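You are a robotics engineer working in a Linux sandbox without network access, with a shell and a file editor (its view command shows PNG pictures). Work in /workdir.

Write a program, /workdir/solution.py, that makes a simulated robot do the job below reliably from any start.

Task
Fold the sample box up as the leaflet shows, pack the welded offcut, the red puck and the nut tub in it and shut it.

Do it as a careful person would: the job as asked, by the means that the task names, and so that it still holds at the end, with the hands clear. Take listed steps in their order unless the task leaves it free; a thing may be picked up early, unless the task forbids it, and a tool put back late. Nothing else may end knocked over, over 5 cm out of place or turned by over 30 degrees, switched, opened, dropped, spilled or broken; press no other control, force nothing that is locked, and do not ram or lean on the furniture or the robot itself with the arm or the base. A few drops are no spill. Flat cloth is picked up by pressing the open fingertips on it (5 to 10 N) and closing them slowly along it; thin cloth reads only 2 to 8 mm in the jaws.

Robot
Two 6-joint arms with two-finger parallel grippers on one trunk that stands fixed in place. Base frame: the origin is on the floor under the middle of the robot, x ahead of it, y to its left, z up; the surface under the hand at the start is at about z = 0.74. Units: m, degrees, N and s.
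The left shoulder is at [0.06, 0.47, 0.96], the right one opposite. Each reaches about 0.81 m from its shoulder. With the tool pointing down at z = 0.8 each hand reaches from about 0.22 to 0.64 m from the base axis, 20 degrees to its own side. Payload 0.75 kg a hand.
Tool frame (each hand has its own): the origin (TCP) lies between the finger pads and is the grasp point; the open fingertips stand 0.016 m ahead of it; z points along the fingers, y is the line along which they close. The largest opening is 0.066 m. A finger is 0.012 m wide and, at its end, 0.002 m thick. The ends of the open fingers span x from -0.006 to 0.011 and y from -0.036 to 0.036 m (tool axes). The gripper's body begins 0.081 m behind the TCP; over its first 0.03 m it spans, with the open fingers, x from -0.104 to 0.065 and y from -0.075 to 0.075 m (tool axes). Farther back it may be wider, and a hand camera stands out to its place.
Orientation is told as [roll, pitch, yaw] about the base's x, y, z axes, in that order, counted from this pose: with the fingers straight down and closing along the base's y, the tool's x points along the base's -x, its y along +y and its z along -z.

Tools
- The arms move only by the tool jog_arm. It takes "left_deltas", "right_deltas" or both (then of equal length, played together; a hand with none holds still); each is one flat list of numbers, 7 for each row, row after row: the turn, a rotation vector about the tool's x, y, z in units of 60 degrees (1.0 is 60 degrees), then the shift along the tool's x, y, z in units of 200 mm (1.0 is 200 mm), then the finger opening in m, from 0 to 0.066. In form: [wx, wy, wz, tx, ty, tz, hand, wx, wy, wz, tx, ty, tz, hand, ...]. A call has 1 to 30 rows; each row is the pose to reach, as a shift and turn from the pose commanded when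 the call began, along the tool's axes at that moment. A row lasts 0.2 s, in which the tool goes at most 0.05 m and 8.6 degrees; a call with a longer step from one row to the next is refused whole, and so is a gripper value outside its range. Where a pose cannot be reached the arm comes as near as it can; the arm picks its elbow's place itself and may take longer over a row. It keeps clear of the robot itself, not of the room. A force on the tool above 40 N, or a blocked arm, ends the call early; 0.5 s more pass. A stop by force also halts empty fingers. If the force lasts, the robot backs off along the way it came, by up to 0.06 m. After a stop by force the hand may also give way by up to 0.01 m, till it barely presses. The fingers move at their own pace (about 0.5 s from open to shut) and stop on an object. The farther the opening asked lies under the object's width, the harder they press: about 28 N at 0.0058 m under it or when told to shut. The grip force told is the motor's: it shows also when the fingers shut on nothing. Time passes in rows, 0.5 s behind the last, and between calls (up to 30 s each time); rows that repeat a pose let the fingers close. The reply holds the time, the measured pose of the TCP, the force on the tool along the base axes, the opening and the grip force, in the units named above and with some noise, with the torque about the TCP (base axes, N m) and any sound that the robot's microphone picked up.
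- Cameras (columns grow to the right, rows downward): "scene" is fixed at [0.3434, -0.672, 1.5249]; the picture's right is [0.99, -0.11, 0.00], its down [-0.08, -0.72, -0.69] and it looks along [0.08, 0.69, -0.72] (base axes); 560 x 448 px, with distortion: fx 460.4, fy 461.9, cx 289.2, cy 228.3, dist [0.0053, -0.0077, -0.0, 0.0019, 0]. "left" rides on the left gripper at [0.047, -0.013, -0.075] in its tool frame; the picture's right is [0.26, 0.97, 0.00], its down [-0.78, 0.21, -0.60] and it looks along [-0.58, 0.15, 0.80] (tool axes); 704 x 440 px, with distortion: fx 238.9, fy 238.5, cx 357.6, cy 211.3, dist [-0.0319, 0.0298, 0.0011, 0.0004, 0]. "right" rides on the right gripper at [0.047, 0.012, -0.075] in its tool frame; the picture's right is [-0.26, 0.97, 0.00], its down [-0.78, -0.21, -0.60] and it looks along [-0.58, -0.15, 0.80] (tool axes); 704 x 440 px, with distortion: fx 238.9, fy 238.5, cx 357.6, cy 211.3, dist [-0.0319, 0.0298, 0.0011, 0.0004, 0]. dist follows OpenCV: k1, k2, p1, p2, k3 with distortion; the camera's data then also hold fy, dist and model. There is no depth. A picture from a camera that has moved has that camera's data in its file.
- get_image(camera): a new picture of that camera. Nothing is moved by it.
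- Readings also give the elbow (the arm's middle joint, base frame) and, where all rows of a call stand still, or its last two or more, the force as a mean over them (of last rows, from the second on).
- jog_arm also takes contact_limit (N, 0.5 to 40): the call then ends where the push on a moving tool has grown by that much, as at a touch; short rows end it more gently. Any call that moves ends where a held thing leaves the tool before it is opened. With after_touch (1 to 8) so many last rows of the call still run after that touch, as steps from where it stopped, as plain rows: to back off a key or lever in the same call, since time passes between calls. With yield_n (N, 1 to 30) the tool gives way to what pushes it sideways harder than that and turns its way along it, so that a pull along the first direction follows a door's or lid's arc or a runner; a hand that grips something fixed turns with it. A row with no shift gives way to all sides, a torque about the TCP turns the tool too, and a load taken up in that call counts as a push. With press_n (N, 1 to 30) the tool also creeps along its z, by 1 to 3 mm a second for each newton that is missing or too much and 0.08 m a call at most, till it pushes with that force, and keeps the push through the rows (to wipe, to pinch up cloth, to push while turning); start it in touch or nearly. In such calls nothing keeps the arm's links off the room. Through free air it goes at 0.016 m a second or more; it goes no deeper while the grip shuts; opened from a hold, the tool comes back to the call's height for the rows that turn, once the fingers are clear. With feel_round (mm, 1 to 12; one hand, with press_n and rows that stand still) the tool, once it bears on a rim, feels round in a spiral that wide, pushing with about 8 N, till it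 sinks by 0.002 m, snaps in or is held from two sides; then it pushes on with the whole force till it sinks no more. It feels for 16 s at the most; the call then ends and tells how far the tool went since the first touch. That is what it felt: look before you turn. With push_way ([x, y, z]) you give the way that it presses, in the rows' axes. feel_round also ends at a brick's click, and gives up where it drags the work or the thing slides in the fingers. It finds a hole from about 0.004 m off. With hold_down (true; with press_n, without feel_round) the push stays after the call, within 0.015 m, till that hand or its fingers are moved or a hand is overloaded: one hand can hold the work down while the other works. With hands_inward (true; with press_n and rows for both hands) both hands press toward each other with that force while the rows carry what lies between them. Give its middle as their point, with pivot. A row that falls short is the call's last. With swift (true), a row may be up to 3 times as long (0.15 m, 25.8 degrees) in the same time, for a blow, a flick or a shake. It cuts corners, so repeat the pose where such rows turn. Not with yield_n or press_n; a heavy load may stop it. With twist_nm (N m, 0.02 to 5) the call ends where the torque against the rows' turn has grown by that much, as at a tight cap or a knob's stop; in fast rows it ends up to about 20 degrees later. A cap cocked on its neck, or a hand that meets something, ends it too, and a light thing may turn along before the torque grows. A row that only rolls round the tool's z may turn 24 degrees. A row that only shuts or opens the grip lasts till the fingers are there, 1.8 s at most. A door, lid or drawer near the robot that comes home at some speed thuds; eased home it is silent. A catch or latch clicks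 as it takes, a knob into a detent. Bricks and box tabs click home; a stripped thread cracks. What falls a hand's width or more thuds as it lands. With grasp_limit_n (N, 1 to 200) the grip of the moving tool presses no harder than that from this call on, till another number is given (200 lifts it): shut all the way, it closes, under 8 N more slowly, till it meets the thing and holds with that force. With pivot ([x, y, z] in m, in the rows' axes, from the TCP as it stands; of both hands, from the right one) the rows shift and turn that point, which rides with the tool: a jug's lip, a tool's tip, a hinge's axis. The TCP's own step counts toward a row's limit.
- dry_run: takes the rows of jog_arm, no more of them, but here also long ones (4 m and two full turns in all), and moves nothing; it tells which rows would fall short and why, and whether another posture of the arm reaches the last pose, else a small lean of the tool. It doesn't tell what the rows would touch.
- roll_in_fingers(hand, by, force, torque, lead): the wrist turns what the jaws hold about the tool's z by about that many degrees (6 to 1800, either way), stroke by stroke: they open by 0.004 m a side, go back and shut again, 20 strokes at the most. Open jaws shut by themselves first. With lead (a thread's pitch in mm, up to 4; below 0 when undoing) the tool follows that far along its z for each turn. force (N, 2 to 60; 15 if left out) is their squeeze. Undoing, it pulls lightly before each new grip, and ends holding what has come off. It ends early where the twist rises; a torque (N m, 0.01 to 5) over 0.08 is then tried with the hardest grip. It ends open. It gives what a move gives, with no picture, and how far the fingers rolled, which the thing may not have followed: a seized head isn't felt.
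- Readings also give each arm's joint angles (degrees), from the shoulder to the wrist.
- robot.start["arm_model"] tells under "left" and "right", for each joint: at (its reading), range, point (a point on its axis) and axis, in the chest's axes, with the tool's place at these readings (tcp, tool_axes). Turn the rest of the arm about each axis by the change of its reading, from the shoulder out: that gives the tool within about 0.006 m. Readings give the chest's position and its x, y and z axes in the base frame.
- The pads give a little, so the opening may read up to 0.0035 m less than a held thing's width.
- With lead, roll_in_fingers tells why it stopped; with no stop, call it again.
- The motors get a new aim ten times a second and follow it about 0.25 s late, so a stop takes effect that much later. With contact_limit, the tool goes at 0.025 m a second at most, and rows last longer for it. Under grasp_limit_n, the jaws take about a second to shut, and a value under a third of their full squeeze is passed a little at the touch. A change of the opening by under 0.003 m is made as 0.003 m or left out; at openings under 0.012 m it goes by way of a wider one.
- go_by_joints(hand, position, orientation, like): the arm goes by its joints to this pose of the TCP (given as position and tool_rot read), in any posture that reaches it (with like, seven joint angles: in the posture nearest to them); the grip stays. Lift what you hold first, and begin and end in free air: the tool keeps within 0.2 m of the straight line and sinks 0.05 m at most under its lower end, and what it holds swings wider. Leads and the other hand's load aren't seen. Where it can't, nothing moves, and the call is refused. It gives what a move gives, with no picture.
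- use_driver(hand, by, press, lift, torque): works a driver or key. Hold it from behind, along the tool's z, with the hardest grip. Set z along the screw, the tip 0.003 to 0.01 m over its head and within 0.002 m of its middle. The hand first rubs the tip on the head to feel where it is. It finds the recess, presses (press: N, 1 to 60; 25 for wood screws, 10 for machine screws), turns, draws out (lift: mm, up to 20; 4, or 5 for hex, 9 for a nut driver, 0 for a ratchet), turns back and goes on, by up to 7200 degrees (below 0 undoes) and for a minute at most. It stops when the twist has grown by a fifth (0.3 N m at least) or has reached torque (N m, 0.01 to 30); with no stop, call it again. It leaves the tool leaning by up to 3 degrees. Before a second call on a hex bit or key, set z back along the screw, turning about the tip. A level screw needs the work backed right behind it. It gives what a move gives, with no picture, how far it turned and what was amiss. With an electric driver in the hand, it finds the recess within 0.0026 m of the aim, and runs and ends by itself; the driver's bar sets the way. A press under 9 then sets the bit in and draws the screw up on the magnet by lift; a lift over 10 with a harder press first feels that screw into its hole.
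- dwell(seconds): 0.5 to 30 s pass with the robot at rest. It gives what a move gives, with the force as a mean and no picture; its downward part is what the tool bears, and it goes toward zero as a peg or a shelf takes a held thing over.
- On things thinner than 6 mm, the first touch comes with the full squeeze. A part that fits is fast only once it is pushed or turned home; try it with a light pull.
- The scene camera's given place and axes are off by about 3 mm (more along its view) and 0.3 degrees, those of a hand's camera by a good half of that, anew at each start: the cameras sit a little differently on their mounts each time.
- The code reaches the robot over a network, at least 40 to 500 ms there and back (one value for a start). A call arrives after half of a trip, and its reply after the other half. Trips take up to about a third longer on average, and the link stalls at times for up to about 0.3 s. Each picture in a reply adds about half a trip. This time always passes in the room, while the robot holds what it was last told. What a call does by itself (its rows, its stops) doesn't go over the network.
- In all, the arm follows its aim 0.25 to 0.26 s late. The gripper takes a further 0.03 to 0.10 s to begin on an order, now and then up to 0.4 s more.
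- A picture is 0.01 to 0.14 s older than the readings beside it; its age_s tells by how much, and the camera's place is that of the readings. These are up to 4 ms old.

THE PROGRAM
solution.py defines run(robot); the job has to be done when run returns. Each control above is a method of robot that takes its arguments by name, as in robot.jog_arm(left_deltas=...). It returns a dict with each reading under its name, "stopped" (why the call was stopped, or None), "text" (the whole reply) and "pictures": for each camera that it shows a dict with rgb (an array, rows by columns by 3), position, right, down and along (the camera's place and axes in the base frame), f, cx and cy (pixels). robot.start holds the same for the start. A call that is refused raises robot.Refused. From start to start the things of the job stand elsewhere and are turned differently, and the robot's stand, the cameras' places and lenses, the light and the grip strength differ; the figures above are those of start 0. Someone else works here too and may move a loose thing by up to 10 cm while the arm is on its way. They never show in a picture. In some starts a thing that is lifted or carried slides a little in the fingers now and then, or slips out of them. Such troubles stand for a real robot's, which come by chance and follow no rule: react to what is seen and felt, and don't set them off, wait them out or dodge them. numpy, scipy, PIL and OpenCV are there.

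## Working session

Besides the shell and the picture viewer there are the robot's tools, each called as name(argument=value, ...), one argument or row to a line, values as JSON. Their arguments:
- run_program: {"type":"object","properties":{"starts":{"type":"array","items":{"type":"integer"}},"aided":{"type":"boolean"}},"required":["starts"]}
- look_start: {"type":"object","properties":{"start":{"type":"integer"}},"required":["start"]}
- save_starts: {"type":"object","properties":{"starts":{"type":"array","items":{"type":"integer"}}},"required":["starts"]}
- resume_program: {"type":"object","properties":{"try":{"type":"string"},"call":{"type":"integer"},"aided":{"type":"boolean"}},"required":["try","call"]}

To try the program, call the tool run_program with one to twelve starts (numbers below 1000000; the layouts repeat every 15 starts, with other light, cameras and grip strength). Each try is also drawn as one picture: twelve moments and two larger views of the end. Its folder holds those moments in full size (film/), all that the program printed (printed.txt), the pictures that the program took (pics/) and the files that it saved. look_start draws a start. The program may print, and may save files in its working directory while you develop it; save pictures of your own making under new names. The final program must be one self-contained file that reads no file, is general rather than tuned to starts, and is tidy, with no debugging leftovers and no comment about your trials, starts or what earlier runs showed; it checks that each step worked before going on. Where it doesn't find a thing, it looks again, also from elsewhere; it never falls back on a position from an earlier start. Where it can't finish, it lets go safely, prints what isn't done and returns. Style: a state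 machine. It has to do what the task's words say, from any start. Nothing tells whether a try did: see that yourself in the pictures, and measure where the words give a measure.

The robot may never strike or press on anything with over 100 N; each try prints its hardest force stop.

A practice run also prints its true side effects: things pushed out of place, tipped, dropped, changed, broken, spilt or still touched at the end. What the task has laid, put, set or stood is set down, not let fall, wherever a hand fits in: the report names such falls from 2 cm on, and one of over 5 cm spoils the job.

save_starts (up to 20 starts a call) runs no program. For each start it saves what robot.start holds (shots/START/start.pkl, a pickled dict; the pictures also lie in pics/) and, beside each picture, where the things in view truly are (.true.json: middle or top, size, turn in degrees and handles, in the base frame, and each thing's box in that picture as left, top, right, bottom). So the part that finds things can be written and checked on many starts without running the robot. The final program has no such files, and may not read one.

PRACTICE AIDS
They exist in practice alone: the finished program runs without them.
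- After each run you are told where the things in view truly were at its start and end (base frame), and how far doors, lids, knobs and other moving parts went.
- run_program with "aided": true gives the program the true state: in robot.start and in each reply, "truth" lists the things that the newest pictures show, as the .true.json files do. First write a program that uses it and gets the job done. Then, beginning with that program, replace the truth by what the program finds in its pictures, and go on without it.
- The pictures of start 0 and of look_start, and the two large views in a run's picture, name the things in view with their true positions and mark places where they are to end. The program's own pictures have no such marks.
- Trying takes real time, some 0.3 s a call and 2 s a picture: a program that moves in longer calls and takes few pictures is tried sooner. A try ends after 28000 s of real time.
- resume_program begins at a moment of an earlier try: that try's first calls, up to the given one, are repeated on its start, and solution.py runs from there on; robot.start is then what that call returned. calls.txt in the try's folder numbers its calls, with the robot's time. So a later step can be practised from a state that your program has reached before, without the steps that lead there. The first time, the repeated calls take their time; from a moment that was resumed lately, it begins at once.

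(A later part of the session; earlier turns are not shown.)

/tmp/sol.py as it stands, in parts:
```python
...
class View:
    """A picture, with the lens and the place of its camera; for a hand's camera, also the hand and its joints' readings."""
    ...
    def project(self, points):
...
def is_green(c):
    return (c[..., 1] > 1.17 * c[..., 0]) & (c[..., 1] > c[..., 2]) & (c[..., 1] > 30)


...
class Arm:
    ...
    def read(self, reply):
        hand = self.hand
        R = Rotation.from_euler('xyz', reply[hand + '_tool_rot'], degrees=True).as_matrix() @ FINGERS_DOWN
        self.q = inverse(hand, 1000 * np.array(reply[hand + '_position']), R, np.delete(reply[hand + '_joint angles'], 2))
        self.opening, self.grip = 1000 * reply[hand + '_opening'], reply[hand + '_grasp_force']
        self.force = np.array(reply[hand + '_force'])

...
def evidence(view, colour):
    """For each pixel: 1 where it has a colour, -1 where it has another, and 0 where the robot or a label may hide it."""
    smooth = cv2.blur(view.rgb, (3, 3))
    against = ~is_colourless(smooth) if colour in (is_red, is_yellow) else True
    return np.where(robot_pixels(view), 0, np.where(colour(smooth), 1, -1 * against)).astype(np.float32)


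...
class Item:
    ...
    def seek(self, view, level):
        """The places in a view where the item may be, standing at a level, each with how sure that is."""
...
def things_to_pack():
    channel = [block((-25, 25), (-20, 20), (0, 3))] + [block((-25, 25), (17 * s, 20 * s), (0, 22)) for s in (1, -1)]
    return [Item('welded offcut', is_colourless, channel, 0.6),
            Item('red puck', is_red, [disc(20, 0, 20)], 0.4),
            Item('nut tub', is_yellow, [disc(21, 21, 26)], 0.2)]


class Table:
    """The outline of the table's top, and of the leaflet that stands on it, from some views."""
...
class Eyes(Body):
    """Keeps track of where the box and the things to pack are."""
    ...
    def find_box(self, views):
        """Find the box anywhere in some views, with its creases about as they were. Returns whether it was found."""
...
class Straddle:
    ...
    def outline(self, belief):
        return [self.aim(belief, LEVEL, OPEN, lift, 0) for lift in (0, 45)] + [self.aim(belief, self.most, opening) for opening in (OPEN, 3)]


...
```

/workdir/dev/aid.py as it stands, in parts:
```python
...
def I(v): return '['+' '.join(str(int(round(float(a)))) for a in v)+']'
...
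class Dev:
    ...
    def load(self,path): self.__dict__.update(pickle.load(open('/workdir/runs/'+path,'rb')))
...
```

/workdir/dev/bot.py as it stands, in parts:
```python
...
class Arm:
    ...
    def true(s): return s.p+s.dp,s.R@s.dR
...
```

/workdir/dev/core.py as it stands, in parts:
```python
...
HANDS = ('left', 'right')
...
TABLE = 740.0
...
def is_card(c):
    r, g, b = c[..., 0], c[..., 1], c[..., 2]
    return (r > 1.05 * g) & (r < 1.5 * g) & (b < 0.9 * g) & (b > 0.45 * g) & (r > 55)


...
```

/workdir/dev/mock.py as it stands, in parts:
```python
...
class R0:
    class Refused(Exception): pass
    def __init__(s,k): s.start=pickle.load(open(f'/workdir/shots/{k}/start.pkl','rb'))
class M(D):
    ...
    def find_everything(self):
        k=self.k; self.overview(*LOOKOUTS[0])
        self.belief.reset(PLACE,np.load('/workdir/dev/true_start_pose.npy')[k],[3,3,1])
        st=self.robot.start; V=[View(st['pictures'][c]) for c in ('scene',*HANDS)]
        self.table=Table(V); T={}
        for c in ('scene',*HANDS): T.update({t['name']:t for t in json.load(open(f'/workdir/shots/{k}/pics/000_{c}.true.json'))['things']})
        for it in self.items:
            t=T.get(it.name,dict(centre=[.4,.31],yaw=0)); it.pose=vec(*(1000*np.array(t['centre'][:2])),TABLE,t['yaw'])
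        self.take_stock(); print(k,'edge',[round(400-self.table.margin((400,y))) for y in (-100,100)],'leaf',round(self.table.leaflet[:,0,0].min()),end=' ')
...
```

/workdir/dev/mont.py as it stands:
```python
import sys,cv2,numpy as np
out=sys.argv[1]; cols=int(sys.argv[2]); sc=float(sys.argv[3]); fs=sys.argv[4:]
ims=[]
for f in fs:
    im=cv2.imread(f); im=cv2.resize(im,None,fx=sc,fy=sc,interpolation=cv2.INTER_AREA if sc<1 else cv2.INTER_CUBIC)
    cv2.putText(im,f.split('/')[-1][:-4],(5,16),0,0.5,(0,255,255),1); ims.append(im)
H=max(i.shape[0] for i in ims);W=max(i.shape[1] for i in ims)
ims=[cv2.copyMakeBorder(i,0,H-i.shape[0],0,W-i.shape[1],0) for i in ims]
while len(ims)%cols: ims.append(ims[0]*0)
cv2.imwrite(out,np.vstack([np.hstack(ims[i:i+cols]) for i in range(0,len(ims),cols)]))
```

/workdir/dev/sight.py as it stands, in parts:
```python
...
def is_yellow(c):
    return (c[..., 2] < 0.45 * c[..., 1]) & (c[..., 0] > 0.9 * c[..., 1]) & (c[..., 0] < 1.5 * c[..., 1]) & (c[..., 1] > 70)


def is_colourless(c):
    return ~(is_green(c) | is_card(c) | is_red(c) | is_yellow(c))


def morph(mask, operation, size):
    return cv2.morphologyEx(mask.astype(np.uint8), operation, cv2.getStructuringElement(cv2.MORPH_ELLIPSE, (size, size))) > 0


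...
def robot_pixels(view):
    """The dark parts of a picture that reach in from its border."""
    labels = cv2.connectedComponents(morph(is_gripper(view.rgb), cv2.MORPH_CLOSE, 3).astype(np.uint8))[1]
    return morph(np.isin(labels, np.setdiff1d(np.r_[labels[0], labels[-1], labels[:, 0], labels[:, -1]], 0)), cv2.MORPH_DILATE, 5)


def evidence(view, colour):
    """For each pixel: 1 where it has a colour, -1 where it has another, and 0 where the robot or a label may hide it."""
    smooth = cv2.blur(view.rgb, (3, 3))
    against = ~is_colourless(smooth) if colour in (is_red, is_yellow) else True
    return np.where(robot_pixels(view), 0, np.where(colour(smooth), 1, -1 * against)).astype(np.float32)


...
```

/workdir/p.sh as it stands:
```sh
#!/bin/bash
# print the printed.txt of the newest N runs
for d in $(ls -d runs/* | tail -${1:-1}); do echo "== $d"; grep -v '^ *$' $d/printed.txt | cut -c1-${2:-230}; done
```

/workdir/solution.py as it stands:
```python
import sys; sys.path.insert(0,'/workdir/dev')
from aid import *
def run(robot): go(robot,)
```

run_program(
  starts=[13,17,20],
  aided=true,
)

```text
start 13: the program ran to its end; ended at 260 s after 154 calls; force stops 0; side effects: none; picture: runs/066_start13/film.png
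truly, at the start (base frame, m): sample box middle [0.418, -0.005, 0.741], turned -11.0 degrees; welded offcut middle [0.452, -0.307, 0.751], turned 140.0 degrees; sample box inside top [0.418, -0.003, 0.743], turned -11.0 degrees; red puck middle [0.405, -0.23, 0.75], turned -86.0 degrees; nut tub middle [0.454, 0.294, 0.753], turned -41.0 degrees; sample box left back ear middle [0.333, 0.091, 0.741], turned to 0.0 degrees (shut 90.0, open 0.0); sample box left lid wing middle [0.357, 0.163, 0.741], turned to 0.0 degrees (shut 90.0, open 0.0); sample box left side middle [0.317, 0.015, 0.741], turned to 0.0 degrees (shut 90.0, open 0.0); sample box back wall middle [0.433, 0.071, 0.741], turned to -0.0 degrees (shut 90.0, open 0.0); sample box inner wall middle [0.394, -0.124, 0.741], turned to 0.0 degrees (shut 90.0, open 0.0); sample box lid middle [0.447, 0.142, 0.741], turned to -0.0 degrees (shut 90.0, open 0.0); sample box wall top middle [0.398, -0.103, 0.741], turned to -0.0 degrees (shut 90.0, open 0.0); sample box front wall middle [0.402, -0.081, 0.741], turned to -0.0 degrees (shut 90.0, open 0.0); sample box lid flap middle [0.461, 0.209, 0.741], turned to 0.0 degrees (shut 90.0, open 0.0); sample box left front ear middle [0.302, -0.062, 0.741], turned to 0.0 degrees (shut 90.0, open 0.0); sample box right front ear middle [0.503, -0.102, 0.741], turned to -0.0 degrees (shut 90.0, open 0.0)
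truly, at the end (base frame, m): sample box middle [0.418, -0.005, 0.741], turned -11.0 degrees; welded offcut middle [0.452, -0.307, 0.751], turned 140.0 degrees; sample box inside top [0.418, -0.003, 0.743], turned -11.0 degrees; red puck middle [0.405, -0.23, 0.75], turned -86.0 degrees; nut tub middle [0.454, 0.294, 0.753], turned -41.0 degrees; sample box left lid wing middle [0.357, 0.163, 0.741], turned to 0.0 degrees (shut 90.0, open 0.0); sample box lid flap middle [0.461, 0.209, 0.741], turned to 0.0 degrees (shut 90.0, open 0.0); sample box inner wall middle [0.394, -0.124, 0.741], turned to 0.0 degrees (shut 90.0, open 0.0); sample box lid middle [0.447, 0.142, 0.741], turned to -0.0 degrees (shut 90.0, open 0.0); sample box left back ear middle [0.333, 0.091, 0.741], turned to 0.0 degrees (shut 90.0, open 0.0); sample box wall top middle [0.398, -0.103, 0.741], turned to -0.0 degrees (shut 90.0, open 0.0); sample box front wall middle [0.402, -0.081, 0.741], turned to -0.0 degrees (shut 90.0, open 0.0); sample box left front ear middle [0.302, -0.062, 0.741], turned to 0.0 degrees (shut 90.0, open 0.0); sample box back wall middle [0.433, 0.071, 0.741], turned to -0.0 degrees (shut 90.0, open 0.0); sample box right front ear middle [0.503, -0.102, 0.741], turned to -0.0 degrees (shut 90.0, open 0.0); sample box right lid wing middle [0.539, 0.126, 0.741], turned to 0.0 degrees (shut 90.0, open 0.0)
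truly, parts that move: sample box left back ear turns from 90 (shut) to 0 (open) degrees: 0 at the start, 0 to 0 on the way, 0 at the end; sample box left lid wing turns from 90 (shut) to 0 (open) degrees: 0 at the start, 0 to 0 on the way, 0 at the end; sample box left side turns from 90 (shut) to 0 (open) degrees: 0 at the start, 0 to 0 on the way, 0 at the end; sample box back wall turns from 90 (shut) to 0 (open) degrees: -0 at the start, -0 to -0 on the way, -0 at the end; sample box inner wall turns from 90 (shut) to 0 (open) degrees: 0 at the start, 0 to 0 on the way, 0 at the end; sample box lid turns from 90 (shut) to 0 (open) degrees: -0 at the start, -0 to -0 on the way, -0 at the end; sample box wall top turns from 90 (shut) to 0 (open) degrees: -0 at the start, -0 to -0 on the way, -0 at the end; sample box front wall turns from 90 (shut) to 0 (open) degrees: -0 at the start, -0 to -0 on the way, -0 at the end

start 17: the program ran to its end; ended at 350 s after 158 calls; force stops 0; side effects: none; picture: runs/066_start17/film.png
truly, at the start (base frame, m): sample box middle [0.377, 0.057, 0.741], turned 161.0 degrees; welded offcut middle [0.304, -0.361, 0.751], turned 99.0 degrees; sample box inside top [0.377, 0.055, 0.743], turned 161.0 degrees; red puck middle [0.383, -0.244, 0.75], turned 92.0 degrees; nut tub middle [0.313, 0.297, 0.753], turned 27.0 degrees; sample box right front ear middle [0.307, 0.165, 0.741], turned to -0.0 degrees (shut 90.0, open 0.0); sample box lid flap middle [0.306, -0.149, 0.741], turned to 0.0 degrees (shut 90.0, open 0.0); sample box right side middle [0.28, 0.091, 0.741], turned to 0.0 degrees (shut 90.0, open 0.0); sample box left lid wing middle [0.415, -0.118, 0.741], turned to 0.0 degrees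 (shut 90.0, open 0.0); sample box front wall middle [0.403, 0.13, 0.741], turned to -0.0 degrees (shut 90.0, open 0.0); sample box wall top middle [0.41, 0.151, 0.741], turned to -0.0 degrees (shut 90.0, open 0.0); sample box inner wall middle [0.417, 0.171, 0.741], turned to 0.0 degrees (shut 90.0, open 0.0); sample box lid middle [0.328, -0.085, 0.741], turned to -0.0 degrees (shut 90.0, open 0.0); sample box right back ear middle [0.256, 0.018, 0.741], turned to 0.0 degrees (shut 90.0, open 0.0); sample box back wall middle [0.352, -0.017, 0.741], turned to -0.0 degrees (shut 90.0, open 0.0); sample box left back ear middle [0.449, -0.049, 0.741], turned to 0.0 degrees (shut 90.0, open 0.0)
truly, at the end (base frame, m): sample box middle [0.378, 0.047, 0.742], turned 163.0 degrees; welded offcut middle [0.304, -0.361, 0.751], turned 99.0 degrees; sample box inside top [0.378, 0.045, 0.743], turned 163.0 degrees; red puck middle [0.381, -0.295, 0.75], turned 93.0 degrees; nut tub middle [0.313, 0.297, 0.753], turned 27.0 degrees; sample box lid flap middle [0.314, -0.162, 0.741], turned to -0.0 degrees (shut 90.0, open 0.0); sample box right front ear middle [0.303, 0.151, 0.747], turned to 14.2 degrees (shut 90.0, open 0.0); sample box inner wall middle [0.414, 0.163, 0.742], turned to 0.0 degrees (shut 90.0, open 0.0); sample box wall top middle [0.407, 0.142, 0.742], turned to 0.0 degrees (shut 90.0, open 0.0); sample box left lid wing middle [0.422, -0.126, 0.742], turned to -0.0 degrees (shut 90.0, open 0.0); sample box front wall middle [0.401, 0.121, 0.742], turned to 0.1 degrees (shut 90.0, open 0.0); sample box lid middle [0.334, -0.097, 0.742], turned to 0.0 degrees (shut 90.0, open 0.0); sample box right side middle [0.28, 0.077, 0.742], turned to -0.0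 degrees (shut 90.0, open 0.0); sample box right lid wing middle [0.244, -0.072, 0.742], turned to 0.0 degrees (shut 90.0, open 0.0); sample box left back ear middle [0.453, -0.057, 0.742], turned to 0.0 degrees (shut 90.0, open 0.0); sample box left front ear middle [0.499, 0.092, 0.742], turned to 0.0 degrees (shut 90.0, open 0.0)
truly, parts that move: sample box right front ear turns from 90 (shut) to 0 (open) degrees: -0 at the start, -0.1 to 89 on the way, 14.2 at the end; sample box lid flap turns from 90 (shut) to 0 (open) degrees: 0 at the start, 0 to 0 on the way, -0 at the end; sample box right side turns from 90 (shut) to 0 (open) degrees: 0 at the start, 0 to 0 on the way, -0 at the end; sample box left lid wing turns from 90 (shut) to 0 (open) degrees: 0 at the start, 0 to 0 on the way, -0 at the end; sample box front wall turns from 90 (shut) to 0 (open) degrees: -0 at the start, -0 to 0.1 on the way, 0.1 at the end; sample box wall top turns from 90 (shut) to 0 (open) degrees: -0 at the start, -0 to -0 on the way, 0 at the end; sample box inner wall turns from 90 (shut) to 0 (open) degrees: 0 at the start, 0 to 0 on the way, 0 at the end; sample box lid turns from 90 (shut) to 0 (open) degrees: -0 at the start, -0 to -0 on the way, 0 at the end

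start 20: the program ran to its end; ended at 440 s after 243 calls; force stops 0; side effects: none; picture: runs/066_start20/film.png
truly, at the start (base frame, m): sample box middle [0.44, 0.095, 0.741], turned -36.0 degrees; welded offcut middle [0.389, -0.218, 0.751], turned -52.0 degrees; sample box inside top [0.441, 0.096, 0.743], turned -36.0 degrees; red puck middle [0.356, -0.322, 0.75], turned -164.0 degrees; nut tub middle [0.381, 0.308, 0.753], turned 149.0 degrees; sample box left side middle [0.357, 0.155, 0.741], turned to 0.0 degrees (shut 90.0, open 0.0); sample box left back ear middle [0.402, 0.217, 0.741], turned to 0.0 degrees (shut 90.0, open 0.0); sample box left front ear middle [0.311, 0.092, 0.741], turned to 0.0 degrees (shut 90.0, open 0.0); sample box back wall middle [0.486, 0.158, 0.741], turned to -0.0 degrees (shut 90.0, open 0.0); sample box front wall middle [0.394, 0.032, 0.741], turned to -0.0 degrees (shut 90.0, open 0.0); sample box wall top middle [0.381, 0.014, 0.741], turned to -0.0 degrees (shut 90.0, open 0.0); sample box inner wall middle [0.369, -0.003, 0.741], turned to 0.0 degrees (shut 90.0, open 0.0); sample box left lid wing middle [0.455, 0.273, 0.741], turned to 0.0 degrees (shut 90.0, open 0.0); sample box lid middle [0.528, 0.217, 0.741], turned to -0.0 degrees (shut 90.0, open 0.0); sample box right side middle [0.523, 0.035, 0.741], turned to 0.0 degrees (shut 90.0, open 0.0); sample box right back ear middle [0.568, 0.097, 0.741], turned to 0.0 degrees (shut 90.0, open 0.0)
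truly, at the end (base frame, m): sample box middle [0.441, 0.096, 0.742], turned -36.0 degrees; welded offcut middle [0.42, -0.259, 0.751], turned -52.0 degrees; sample box inside top [0.442, 0.097, 0.743], turned -36.0 degrees; red puck middle [0.356, -0.322, 0.75], turned -164.0 degrees; nut tub middle [0.381, 0.308, 0.753], turned 149.0 degrees; sample box left back ear middle [0.403, 0.218, 0.742], turned to 0.0 degrees (shut 90.0, open 0.0); sample box left lid wing middle [0.455, 0.274, 0.742], turned to 0.0 degrees (shut 90.0, open 0.0); sample box left side middle [0.358, 0.156, 0.742], turned to -0.0 degrees (shut 90.0, open 0.0); sample box left front ear middle [0.316, 0.098, 0.758], turned to 45.9 degrees (shut 90.0, open 0.0); sample box lid middle [0.529, 0.218, 0.742], turned to -0.0 degrees (shut 90.0, open 0.0); sample box back wall middle [0.487, 0.159, 0.742], turned to 0.0 degrees (shut 90.0, open 0.0); sample box lid flap middle [0.569, 0.273, 0.742], turned to -0.0 degrees (shut 90.0, open 0.0); sample box front wall middle [0.396, 0.033, 0.742], turned to 0.0 degrees (shut 90.0, open 0.0); sample box right lid wing middle [0.606, 0.165, 0.742], turned to -0.0 degrees (shut 90.0, open 0.0); sample box wall top middle [0.383, 0.015, 0.742], turned to -0.0 degrees (shut 90.0, open 0.0); sample box inner wall middle [0.37, -0.003, 0.742], turned to -0.0 degrees (shut 90.0, open 0.0)
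truly, parts that move: sample box left side turns from 90 (shut) to 0 (open) degrees: 0 at the start, 0 to 0 on the way, -0 at the end; sample box left back ear turns from 90 (shut) to 0 (open) degrees: 0 at the start, 0 to 0 on the way, 0 at the end; sample box left front ear turns from 90 (shut) to 0 (open) degrees: 0 at the start, 0 to 83.9 on the way, 45.9 at the end; sample box back wall turns from 90 (shut) to 0 (open) degrees: -0 at the start, -0 to -0 on the way, 0 at the end; sample box front wall turns from 90 (shut) to 0 (open) degrees: -0 at the start, -0 to -0 on the way, 0 at the end; sample box wall top turns from 90 (shut) to 0 (open) degrees: -0 at the start, -0 to -0 on the way, -0 at the end; sample box inner wall turns from 90 (shut) to 0 (open) degrees: 0 at the start, 0 to 0 on the way, -0 at the end; sample box left lid wing turns from 90 (shut) to 0 (open) degrees: 0 at the start, 0 to 0 on the way, 0 at the end
```

```bash
cd /workdir; ./p.sh 3 170 | awk 'NR<=200' | head -130
```

```text
== runs/066_start13
== survey n=0 t=0 cpu=1
survey: the left hand cannot reach [ 388.  139. 1033.]
== recover n=19 t=30 cpu=13
recover: the left hand cannot reach [ 388.  139. 1033.]
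== recover n=41 t=68 cpu=26
recover: the left hand cannot reach [ 388.  139. 1033.]
== recover n=63 t=104 cpu=37
recover: the left hand cannot reach [ 388.  139. 1033.]
== recover n=85 t=142 cpu=50
recover: the left hand cannot reach [ 388.  139. 1033.]
== recover n=107 t=178 cpu=61
recover: the left hand cannot reach [ 388.  139. 1033.]
== recover n=129 t=215 cpu=73
recover: the left hand cannot reach [ 388.  139. 1033.]
== give_up n=151 t=253 cpu=87
Not done: survey, and what follows it.
== runs/066_start17
== survey n=0 t=0 cpu=0
   items fcut [306 -365 100] e[2 -4] puck [386 -249 0] e[3 -5]  tub [316 292 0] e[3 -5]
[8] survey: box[377 57 741 161]
== clear_table n=8 t=7 cpu=11
  > move the red puck room 55: r 0 66.0 [386 -249 740 0] [380 -300 740 0]
   item 10 puck 1.8 [1 -5 0] 
   item 12 puck 1.8 [1 -6 0] 
[16] grasped: |r e[1 3 -1] o39
   item 18 puck 2.0 [1 -5 -5] slip[3 0 -4]
[27] set down: |r e[-2 -1 2] o49
   item 28 puck 1.8 [0 -5 0] 
== raise_handle n=28 t=37 cpu=12
  > fold an ear room 21: front ear 1
  > fold the front ear room 21: l [98 -56] 0 1
[37] stroke to 51: |l e[-4 0 -1] o51
[41] rest:
[49] stroke to 53: FE+=49 |l e[-3 -1 1] o55
[53] rest: FE+=21
[58] stroke to 70: FE+=83 |l e[-1 1 -2] o41
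[62] rest: FE+=41
[68] stroke to 77: FE+=84 |l e[1 0 -1] o48
[72] rest: FE+=44
[79] stroke to 79: FE+=89 |l e[0 0 -2] o45
[83] rest: FE+=47
raise_handle: the front ear does not stay up
== recover n=84 t=131 cpu=18
   items fcut [305 -364 98] e[1 -3] puck [382 -301 0] e[1 -6]  tub [315 293 0] e[2 -4]
[95] recovered:
== raise_handle n=95 t=145 cpu=37
== raise_sides n=95 t=145 cpu=37
  > move the box room 38: l [102 -57 7][0 2 -10]
[101] pinched: FE+=-0 box[379 46 742 163] |l e[-6 -7 -3] o0
raise_sides: the fingers did not close on the card
== recover n=101 t=171 cpu=37
   items fcut [305 -364 99] e[1 -3] puck [381 -300 0] e[0 -5]  tub [314 294 0] e[1 -3]
[112] recovered: FE+=14
== raise_sides n=112 t=185 cpu=60
raise_sides: no room to move the box
== recover n=112 t=185 cpu=60
   items fcut [306 -365 100] e[2 -4] puck [380 -297 0] e[-1 -2]  tub [315 294 0] e[2 -3]
[121] recovered: W+=0(6)
== raise_sides n=121 t=217 cpu=80
raise_sides: no room to move the box
== recover n=121 t=217 cpu=80
   items fcut [306 -363 100] e[2 -2] puck [383 -299 0] e[2 -4]  tub [315 293 0] e[2 -4]
[130] recovered: W+=0(6)
== raise_sides n=130 t=246 cpu=98
raise_sides: no room to move the box
== recover n=130 t=246 cpu=98
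   items fcut [307 -365 98] e[3 -4] puck [382 -299 0] e[1 -4]  tub [315 293 0] e[2 -4]
[139] recovered: W+=0(6)
== raise_sides n=139 t=273 cpu=116
raise_sides: no room to move the box
== recover n=139 t=273 cpu=117
   items fcut [307 -364 100] e[3 -3] puck [384 -299 0] e[3 -4]  tub [315 294 0] e[2 -3]
[148] recovered: top=0(5) W+=0(5)
== raise_sides n=148 t=301 cpu=137
raise_sides: no room to move the box
== recover n=148 t=301 cpu=137
   items fcut [307 -365 98] e[3 -4] puck [384 -300 0] e[3 -5]  tub [315 294 0] e[2 -3]
[157] recovered: top=0(6) inner=0(-5) W+=0(6)
== raise_sides n=157 t=330 cpu=155
raise_sides: no room to move the box
== give_up n=157 t=330 cpu=156
Not done: raise sides, and what follows it.
== runs/066_start20
== survey n=0 t=0 cpu=1
   items fcut [388 -220 128] e[-1 -2] puck [356 -323 0] e[0 -1]  tub [381 294 0] e[0 -14]
[8] survey: box[440 95 741 -36]
== clear_table n=8 t=9 cpu=11
  > move the welded offcut room 51: r 0 66.0 [388 -220 740 308] [420 -260 740 308]
   item 10 fcut 1.6 [-1 -1 0] 
   item 13 fcut 1.6 [-1 -2 0] 
[17] grasped: |r e[0 -2 -1] o40
   item 19 fcut 0.9 [-1 -2 -2] slip[0 0 -1]
[26] set down: |r e[0 1 2] o50
   item 27 fcut 1.6 [-2 -2 0] 
== raise_handle n=27 t=43 cpu=12
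  > fold an ear room 37: front ear -1
  > fold the front ear room 37: l [-98 -56] 0 -1
[37] stroke to 51: |l e[-1 1 -2] o50
[41] rest:
[49] stroke to 56: FE-=47 |l e[1 -5 -1] o51
[53] rest: FE-=21
[60] stroke to 71: FE-=64 |l e[1 -5 0] o47
[64] rest: FE-=31
[71] stroke to 73: FE-=78 |l e[1 -1 -1] o46
[75] rest: FE-=38
[81] stroke to 76: FE-=79 |l e[-1 -1 -1] o48
[85] rest: FE-=41
[92] stroke to 78: FE-=83 |l e[-1 0 -1] o49
[96] rest: FE-=44
[103] stroke to 79: FE-=84 |l e[0 -1 -1] o48
[107] rest: FE-=46
raise_handle: the front ear does not stay up
== recover n=108 t=192 cpu=20
recover: the left hand cannot reach [ 388.  139. 1033.]
== recover n=130 t=230 cpu=31
recover: the left hand cannot reach [ 388.  139. 1033.]
== recover n=152 t=271 cpu=42
recover: the left hand cannot reach [ 388.  139. 1033.]
== recover n=174 t=311 cpu=54
recover: the left hand cannot reach [ 388.  139. 1033.]
== recover n=196 t=351 cpu=64
recover: the left hand cannot reach [ 388.  139. 1033.]
== recover n=218 t=392 cpu=76
recover: the left hand cannot reach [ 388.  139. 1033.]
== give_up n=240 t=432 cpu=87
Not done: raise handle, and what follows it.
```

```bash
cd /workdir; grep -n "class Straddle" -A48 dev/steps_v2.py | cut -c1-200; grep -n "def straddle" -A42 dev/steps_v2.py | cut -c1-200; grep -h "straddle(" runs/03[5-9]*/solution.py runs/04[01]*/solution.py | sort | uniq; grep -h -i "stroke\|rest" runs/03[567]*/printed.txt | cut -c1-150 | head -20
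```

```text
77:class Straddle:
78-    """Folding a flap up with one hand: one finger pins the panel that the flap is hinged to, and the
79-    other takes the flap's edge along by friction while the hand rolls about the pinning fingertip."""
80-
81-    def __init__(self, name, hand, spot, lean, flip):
82-        self.name, self.hand, self.spot, self.lean, self.flip = name, hand, spot, lean, flip
83-        self.outward, self.length = outward(name), length(name)
84-        self.most = 38 if 'ear' in kind(name) else 30
85-        self.begin_at(0)
86-
87-    def begin_at(self, angle):
88-        self.start = max(angle, 0)
89-        self.inset = min(59.5 - self.length * cos(self.start) - 3 * sin(self.start), max(self.length + 3, 30))
90-
91-    def aim(self, belief, roll, opening, lift=0.0, push=PRESS):
92-        R = tool_axes(belief.axes @ self.outward, self.lean, -roll, self.flip)
93-        pin = belief.to_world(self.spot - self.outward * self.inset + Z * (CARD + lift))
94-        return touch(pin, R, opening, -self.flip, -Z * push)
95-
96-    def edge(self, angle, short=0.0):
97-        """The flap's outer face at its edge, or `short` of it, from the pinning fingertip: outward and up."""
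98-        radius = self.length - short
99-        return vec(self.inset + radius * cos(angle) + 1.5 * sin(angle), radius * sin(angle) - 1.5 - 1.5 * cos(angle))
100-
101-    def grip(self, angle):
102-        """Roll and opening that bring the flap to an angle."""
103-        edge, depth = self.edge(angle), min(self.edge(self.start)[1] + CARD, 14)
104-        roll = np.clip(atan2(edge[1], edge[0]) - np.degrees(np.arcsin(min(1, depth / np.linalg.norm(edge)))), LEVEL, self.most)
105-        if angle - roll > 90:
106-            roll = min(atan2(*self.edge(angle, depth)[::-1]), self.most)
107-            return roll, self.inset * (cos(roll) + sin(roll) * cos(angle - roll) / sin(angle - roll)) + 1.5
108-        return roll, edge @ [cos(roll), sin(roll)] - 0.1 * (edge @ [-sin(roll), cos(roll)])
109-
110-    def stroke(self, belief, goal):
111-        """The aims of one stroke and the angle it gets to: the edge sticks to the pad until the flap is well ahead of the roll."""
112-        end = next(angle for angle in range(int(self.start), 181) if angle >= goal or self.grip(angle)[0] >= self.most)
113-        if end - self.most > 58:
114-            end = goal
115-        grips = [self.grip(angle) for angle in np.linspace(self.start, end, int((end - self.start) / 7) + 2)]
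116-        return [self.aim(belief, roll, max(opening - 4, 3)) for roll, opening in grips], end
117-
118-    def outline(self, belief):
119-        return [self.aim(belief, LEVEL, OPEN, 45), self.aim(belief, LEVEL, OPEN), self.aim(belief, self.most, OPEN), self.aim(belief, self.most, 3)]
120-
121-
122-class Hands(Body):
123-    """What the hands can do with the box."""
124-
125-    def __init__(self, robot):
225:    def straddle(self, name, goal, enough):
226-        """Fold a flap toward `goal`, stroke by stroke, until it stays at `enough`."""
227-        belief, fold = self.belief, best(self.plan_straddle(name), f'fold the {kind(name)}')
228-        hand = fold.hand
229-        print('   straddle', hand, fold.spot, fold.lean, fold.flip)
230-        self.park(other(hand))
231-        fold.begin_at(belief.angle(name))
232-        self.travel({hand: fold.aim(belief, LEVEL, OPEN, 45, 0)})
233-        self.look(hand)
234-        for _ in range(7):
235-            fold.begin_at(belief.angle(name))
236-            self.reach({hand: fold.aim(belief, LEVEL, OPEN, 8, 0)}, step=15)
237-            if fold.start < 5:
238-                self.look(hand)
239-            self.move({hand: [fold.aim(belief, LEVEL, OPEN, 0, 0), fold.aim(belief, LEVEL, OPEN)]}, step=4, stay=1)
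240-            self.report('pinned', hand, True)
241-            path, end = fold.stroke(belief, goal)
242-            rolled = fold.aim(belief, fold.grip(fold.start)[0], OPEN)
243-            self.move({hand: [rolled, path[0]]}, turn=4, step=5, stay=2, grasp_limit_n=9)
244-            self.move({hand: path}, turn=4, step=5, stay=3, grasp_limit_n=9 if end < 100 else 22)
245-            self.report(f'stroke to {end}', hand)
246-            freed = path[-1].but(path[-1].R[:, 1] * fold.flip * (OPEN - path[-1].opening) / 2, OPEN, np.zeros(3))
247-            self.move({hand: [freed, freed.but(Z * 12), fold.aim(belief, LEVEL, OPEN, 22, 0)]}, step=8, stay=1, free=True, grasp_limit_n=200)
248-            belief.loosen(3, 1.5)
249-            self.look(hand, name, np.arange(fold.start, max(0.5 * end, fold.start) + 12, 11))
250-            self.report('rest', hand, True)
251-            if belief.angle(name) >= enough:
252-                return self.let_up(hand, 30)
253-        raise Trouble(f'the {kind(name)} does not stay up')
254-
255-    # ---- moving the blank by a handle
256-
257-    def carry(self, place):
258-        """Slide the box on the table to a place (x, y, heading)."""
259-        belief, steps = self.belief, []
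260-        start = belief.x[[0, 1, 5]]
261-        for share in np.linspace(0, 1, 5):
262-            steps.append(belief.copy())
263-            steps[-1].x[[0, 1, 5]] = start + share * vec(*(place[:2] - start[:2]), wrap(place[2] - start[2]))
264-        obstacles = self.box_points()
265-        hand, aim = best(((min(self.room(hand, [aim.but(opening=GAPE)], obstacles),
266-                               self.room(hand, [carried(aim, belief, step) for step in steps[2::2]], NOTHING)), cost, (hand, aim))
267-                          for handle in self.handles() for hand in HANDS for cost, aim in self.pinch_aims(handle)), 'move the box')
    b.straddle(FE,(50,140)); b.save()
    b.straddle(FE,140); b.save()
    b.straddle(SF,(145,)); b.save()
    b.straddle(SF,145); b.save()
    b.straddle(SF,150,72); b.save()
    b.straddle(SN,150,72); b.save()
    b.straddle(SN,90,42); b.save()
[14] stroke: FE-=48 box[418, -4, 742] -12 t0 | l err[-4.  -0.7  0. ] r[-0.   1.   0.5] o=51.8 F[ 3.4 -5.2 14.3]
[18] stroke: FE-=71 box[416, 1, 742] -13 t0 | l err[ -6.4 -15.1  12.2] r[-1.3 -0.8 -0.8] o=42.0 F[  6.9 -14.2  19.1]
[79] stroke:  box[415, -8, 741] -7 t0 | l err[ 7.7  3.8 -0.5] r[ 0.5 -0.1  0.8] o=12.4 F[ 1.5  1.1 12. ]
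[13] stroke to 52: FE-=47 box[417, -3, 742] -13 t0 | l err[-4.2 -0.1 -0.3] r[ 0.4  0.4 -0.6] o=51.7 F[ 5.2 -5.9 12.3]
[17] stroke to 73: FE-=62 box[415, 1, 742] -14 t0 | l err[-6.2 -2.7 -0. ] r[ 0.6 -0.  -1.4] o=43.4 F[ 3.7 -5.  11.7]
[21] stroke to 140: FE-=124 box[413, 6, 742] -15 t0 | l err[-6.  -0.9 -0.8] r[ 0.6  0.2 -0.3] o=4.0 F[-2.9  0.1 14.1]
[81] stroke to 60: S+=60 BE+=1 W+=8 box[402, -43, 741] 29 t0 | l err[ 5.6  3.4 -0.9] r[-0.4  1.   2.3] o=47.2 F[ 1.5 -2.6 15.4]
[85] stroke to 145: S+=62 BE+=1 W+=8 box[396, -45, 741] 31 t0 | l err[24.2  5.9  3.9] r[-0.3  0.   3.6] o=28.1 F[ 4.9  4.8 18.6]
```

```bash
cd /workdir/runs/066_start13; ls pics | head -20; ls *.jpg | head; python3 ../../dev/mont.py /workdir/v/m.png 3 0.75 $(ls pics/*.png | sed -n 4,8p)
```

```text
000_left.json
000_left.png
000_right.json
000_right.png
000_scene.json
000_scene.png
002_left.json
002_left.png
003_right.json
003_right.png
005_left.json
005_left.png
006_right.json
006_right.png
009_scene.json
009_scene.png
012_left.json
012_left.png
013_right.json
013_right.png
look_002.jpg
look_003.jpg
look_005.jpg
look_006.jpg
look_008.jpg
look_024.jpg
look_025.jpg
look_027.jpg
look_028.jpg
look_030.jpg
```

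View /workdir/v/m.png

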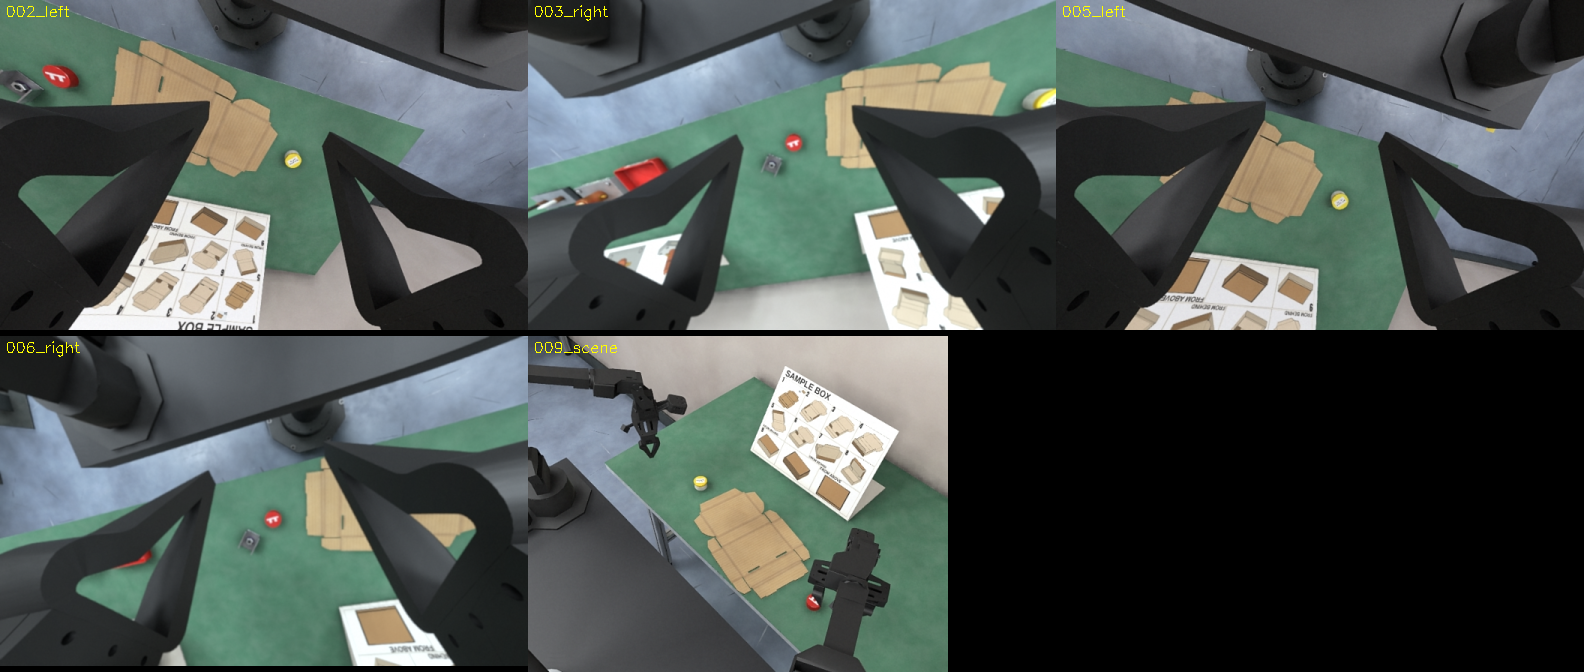

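```bash
cd /workdir/dev; cat > q2.py <<'X'
from aid import *
for path in sys.argv[1:]:
    d=pickle.load(open('/workdir/runs/'+path,'rb')); V=d['views']; B=d['belief']; T=d['truth']
    for v in V: v.rgb=v.rgb.astype(np.float32)
    e=Eyes.__new__(Eyes); e.belief=B; e.items=things_to_pack(); e.saw=lambda *a:print('saw',a[2])
    print(e.find_box(V),e.belief.x[PLACE]); e.table=Table(V)
    print('leaflet',I(e.table.leaflet[:,0].min(0)),I(e.table.leaflet[:,0].max(0)),'table',I(e.table.outline[:,0].min(0)),I(e.table.outline[:,0].max(0)))
    for it in e.items:
        t=1000*np.array(T[it.name]['centre'])
        print(it.name,I(t),*[f"{v.hand or 's'}{v.n}:{I((p[:3]-t)[:2])}{s:.1f}" for v in V for p,s in it.seek(v,TABLE) if s>0.5])
X
ls ../runs/066_start13/*.pkl | head -5; python3 q2.py 066_start13/look_008.pkl 066_start20/look_008.pkl  066_start20/$(cd ../runs/066_start20; ls look_11*.pkl | head -1)
```

```text
../runs/066_start13/look_008.pkl
../runs/066_start13/look_030.pkl
../runs/066_start13/look_052.pkl
../runs/066_start13/look_074.pkl
../runs/066_start13/look_096.pkl
saw [977, 1091]
True [419.9  -1.5 -11.4]
leaflet [685 -115] [865 345] table [285 -750] [895 610]
welded offcut [452 -307 751] right3:[1 4]0.9 right6:[1 4]1.0
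red puck [405 -230 750] s8:[4 2]0.9 left2:[3 3]1.6 right3:[0 6]1.2 right6:[0 5]1.2
nut tub [454 294 753]
saw [641, 688]
True [442.1  92.  -36.5]
leaflet [650 -385] [865 90] table [280 -750] [895 495]
welded offcut [389 -218 751] s8:[10 -1]0.8 left2:[0 -1]1.4 right3:[-1 -2]1.5 right6:[-2 -3]1.5
red puck [356 -322 750] s8:[-2 -5]1.7 left2:[-1 -2]1.7 right3:[-4 -1]1.6 left5:[-1 -2]1.5 right6:[-3 -1]1.5
nut tub [381 308 753] right3:[0 -15]1.2
saw [654, 674]
True [441.8  93.5 -36.2]
leaflet [650 -385] [865 95] table [280 -750] [895 495]
welded offcut [420 -259 751] s119:[5 1]0.9 left113:[-2 0]1.4 right114:[-2 -1]1.5 right117:[-2 -2]1.5
red puck [356 -322 750] s119:[-2 -4]1.7 right114:[-4 0]1.5 right117:[-3 0]1.5
nut tub [381 308 753]
```

```bash
cd /workdir/dev; cat > q3.py <<'X'
from aid import *
tiles=[]
name=sys.argv[1]
for path in sys.argv[2:]:
    d=pickle.load(open('/workdir/runs/'+path,'rb')); V=d['views']; B=d['belief']; T=d['truth']
    for v in V: v.rgb=v.rgb.astype(np.float32)
    e=Eyes.__new__(Eyes); e.belief=B; e.items=things_to_pack(); e.saw=lambda *a:0
    e.find_box(V); it=[i for i in e.items if name in i.name][0]
    t=1000*np.array(T[it.name]['centre'])
    for v in V:
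        u,w=v.project(t).astype(int)
        if 22<u<v.rgb.shape[1]-22 and 22<w<v.rgb.shape[0]-22:
            ev=evidence(v,it.colour); p,s=it.fit(v,vec(*t[:2],TABLE,T[it.name]['yaw']))
            a=v.rgb[w-22:w+22,u-22:u+22,::-1]; b=np.repeat(127+127*ev[w-22:w+22,u-22:u+22,None],3,2)
            im=cv2.resize(np.r_[a,b].astype(np.uint8),None,fx=4,fy=4,interpolation=cv2.INTER_NEAREST); cv2.putText(im,f'{s:.2f}',(2,14),0,.5,(0,0,255),2); tiles.append(im)
            if len(tiles) in (1,2): print(v.rgb[w-3,u-12:u+13:2].astype(int).tolist())
cv2.imwrite('/workdir/v/m.png',np.concatenate(tiles[:10],1))
X
python3 q3.py tub 066_start13/look_008.pkl 066_start20/look_008.pkl 066_start17/look_008.pkl
```

```text
[[94, 134, 110], [93, 126, 90], [221, 223, 116], [241, 224, 118], [255, 255, 229], [252, 250, 231], [246, 245, 226], [239, 235, 215], [255, 252, 223], [255, 238, 155], [242, 222, 105], [75, 90, 45], [67, 97, 76]]
[[61, 89, 72], [59, 80, 65], [121, 128, 113], [143, 135, 90], [184, 168, 70], [235, 216, 86], [234, 216, 77], [233, 212, 74], [232, 211, 77], [227, 209, 89], [227, 210, 89], [197, 191, 97], [83, 102, 64]]
```

View /workdir/v/m.png

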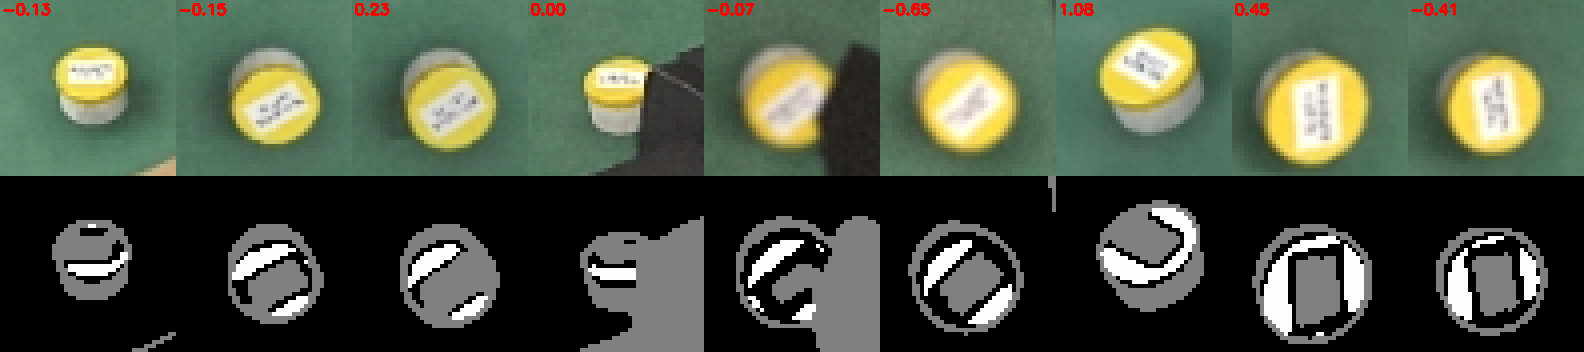

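save_starts(
  starts=[30,31,32,33,34,35,36,37,38,39,40,41,42,43,44,45,46,47,48,49],
)

```text
shots/30: start.pkl, pics/000_scene.true.json, pics/000_right.true.json, pics/000_left.true.json
shots/31: start.pkl, pics/000_scene.true.json, pics/000_right.true.json, pics/000_left.true.json
shots/32: start.pkl, pics/000_scene.true.json, pics/000_right.true.json, pics/000_left.true.json
shots/33: start.pkl, pics/000_scene.true.json, pics/000_right.true.json, pics/000_left.true.json
shots/34: start.pkl, pics/000_scene.true.json, pics/000_right.true.json, pics/000_left.true.json
shots/35: start.pkl, pics/000_scene.true.json, pics/000_right.true.json, pics/000_left.true.json
shots/36: start.pkl, pics/000_scene.true.json, pics/000_right.true.json, pics/000_left.true.json
shots/37: start.pkl, pics/000_scene.true.json, pics/000_right.true.json, pics/000_left.true.json
shots/38: start.pkl, pics/000_scene.true.json, pics/000_right.true.json, pics/000_left.true.json
shots/39: start.pkl, pics/000_scene.true.json, pics/000_right.true.json, pics/000_left.true.json
shots/40: start.pkl, pics/000_scene.true.json, pics/000_right.true.json, pics/000_left.true.json
shots/41: start.pkl, pics/000_scene.true.json, pics/000_right.true.json, pics/000_left.true.json
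shots/42: start.pkl, pics/000_scene.true.json, pics/000_right.true.json, pics/000_left.true.json
shots/43: start.pkl, pics/000_scene.true.json, pics/000_right.true.json, pics/000_left.true.json
shots/44: start.pkl, pics/000_scene.true.json, pics/000_right.true.json, pics/000_left.true.json
shots/45: start.pkl, pics/000_scene.true.json, pics/000_right.true.json, pics/000_left.true.json
shots/46: start.pkl, pics/000_scene.true.json, pics/000_right.true.json, pics/000_left.true.json
shots/47: start.pkl, pics/000_scene.true.json, pics/000_right.true.json, pics/000_left.true.json
shots/48: start.pkl, pics/000_scene.true.json, pics/000_right.true.json, pics/000_left.true.json
shots/49: start.pkl, pics/000_scene.true.json, pics/000_right.true.json, pics/000_left.true.json
```

```bash
cd /workdir/dev; ls ../shots | wc -l; python3 - <<'X'
s=open('sight.py').read()
s=s.replace("""    return (c[..., 2] < 0.45 * c[..., 1]) & (c[..., 0] > 0.9 * c[..., 1]) & (c[..., 0] < 1.5 * c[..., 1]) & (c[..., 1] > 70)""",
"""    r, g, b = c[..., 0], c[..., 1], c[..., 2]
    return (b < 0.53 * g) & (r > 0.9 * g) & (r < 1.7 * g - 0.9 * b) & (g > 70)""")
s=s.replace("""    against = ~is_colourless(smooth) if colour in (is_red, is_yellow) else True
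    return np.where(robot_pixels(view), 0, np.where(colour(smooth), 1, -1 * against)).astype(np.float32)""",
"""    own = colour(smooth)
    against = is_green(smooth) | ~(is_colourless(smooth) | morph(own, cv2.MORPH_DILATE, 5)) if colour in (is_red, is_yellow) else True
    return np.where(robot_pixels(view), 0, np.where(own, 1, -1 * against)).astype(np.float32)""")
open('sight.py','w').write(s)
X
cat > q4.py <<'X'
from aid import *
import json,glob
R={}; tiles={}
for k in sorted(int(os.path.basename(p)) for p in glob.glob('/workdir/shots/*')):
    st=pickle.load(open(f'/workdir/shots/{k}/start.pkl','rb'))
    for c in ('scene',*HANDS):
        v=View(st['pictures'][c]); T={t['name']:t for t in json.load(open(f'/workdir/shots/{k}/pics/000_{c}.true.json'))['things']}
        hid=robot_pixels(v)
        for it in things_to_pack():
            t=T.get(it.name); found=[(p,s) for p,s in it.seek(v,TABLE)]
            r=R.setdefault(it.name,dict(true=[],false=[]))
            if not t: continue
            c0=1000*np.array(t['centre']); u,w=v.project(c0)
            if found:
                near=[(p,s) for p,s in found if np.linalg.norm((p[:3]-c0)[:2])<45]
            else: near=[]
            r['false']+=[(round(s,1),k,c[0],I(p[:2])) for p,s in found if np.linalg.norm((p[:3]-c0)[:2])>=45 and s>.7]
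            if near: u,w=v.project(near[0][0][:3]+Z*11)
            u,w=int(u),int(w)
            if 30<u<v.rgb.shape[1]-30 and 30<w<v.rgb.shape[0]-30 and not hid[w-24:w+24,u-24:u+24].any():
                s=max([s for p,s in near],default=-1); r['true'].append(s)
                ev=evidence(v,it.colour); a=v.rgb[w-30:w+30,u-30:u+30,::-1]; b=np.repeat(127+127*ev[w-30:w+30,u-30:u+30,None],3,2)
                im=cv2.resize(np.r_[a,b].astype(np.uint8),None,fx=2,fy=2,interpolation=cv2.INTER_NEAREST); cv2.putText(im,f'{k}{c[0]} {s:.1f}',(2,14),0,.5,(0,0,255),2); tiles.setdefault(it.name,[]).append((s,im))
for n,r in R.items(): print(n,len(r['true']),np.percentile(r['true'],[0,5,15,30,50,90]),'false',sorted(r['false'],reverse=True)[:8])
cv2.imwrite('/workdir/v/m.png',np.concatenate([np.concatenate([im for s,im in sorted(t,key=lambda e:e[0])[:12]],1) for t in tiles.values()]))
X
python3 q4.py
```

```text
35
welded offcut 60 [-1.   0.3  0.7  0.9  1.1  1.5] false []
red puck 59 [-1.   0.9  1.3  1.5  1.7  1.8] false [(1.5, 11, 'l', '[467 -305]'), (1.3, 41, 'l', '[463 -303]')]
nut tub 43 [-1.   1.7  2.1  2.4  2.7  3. ] false []
```

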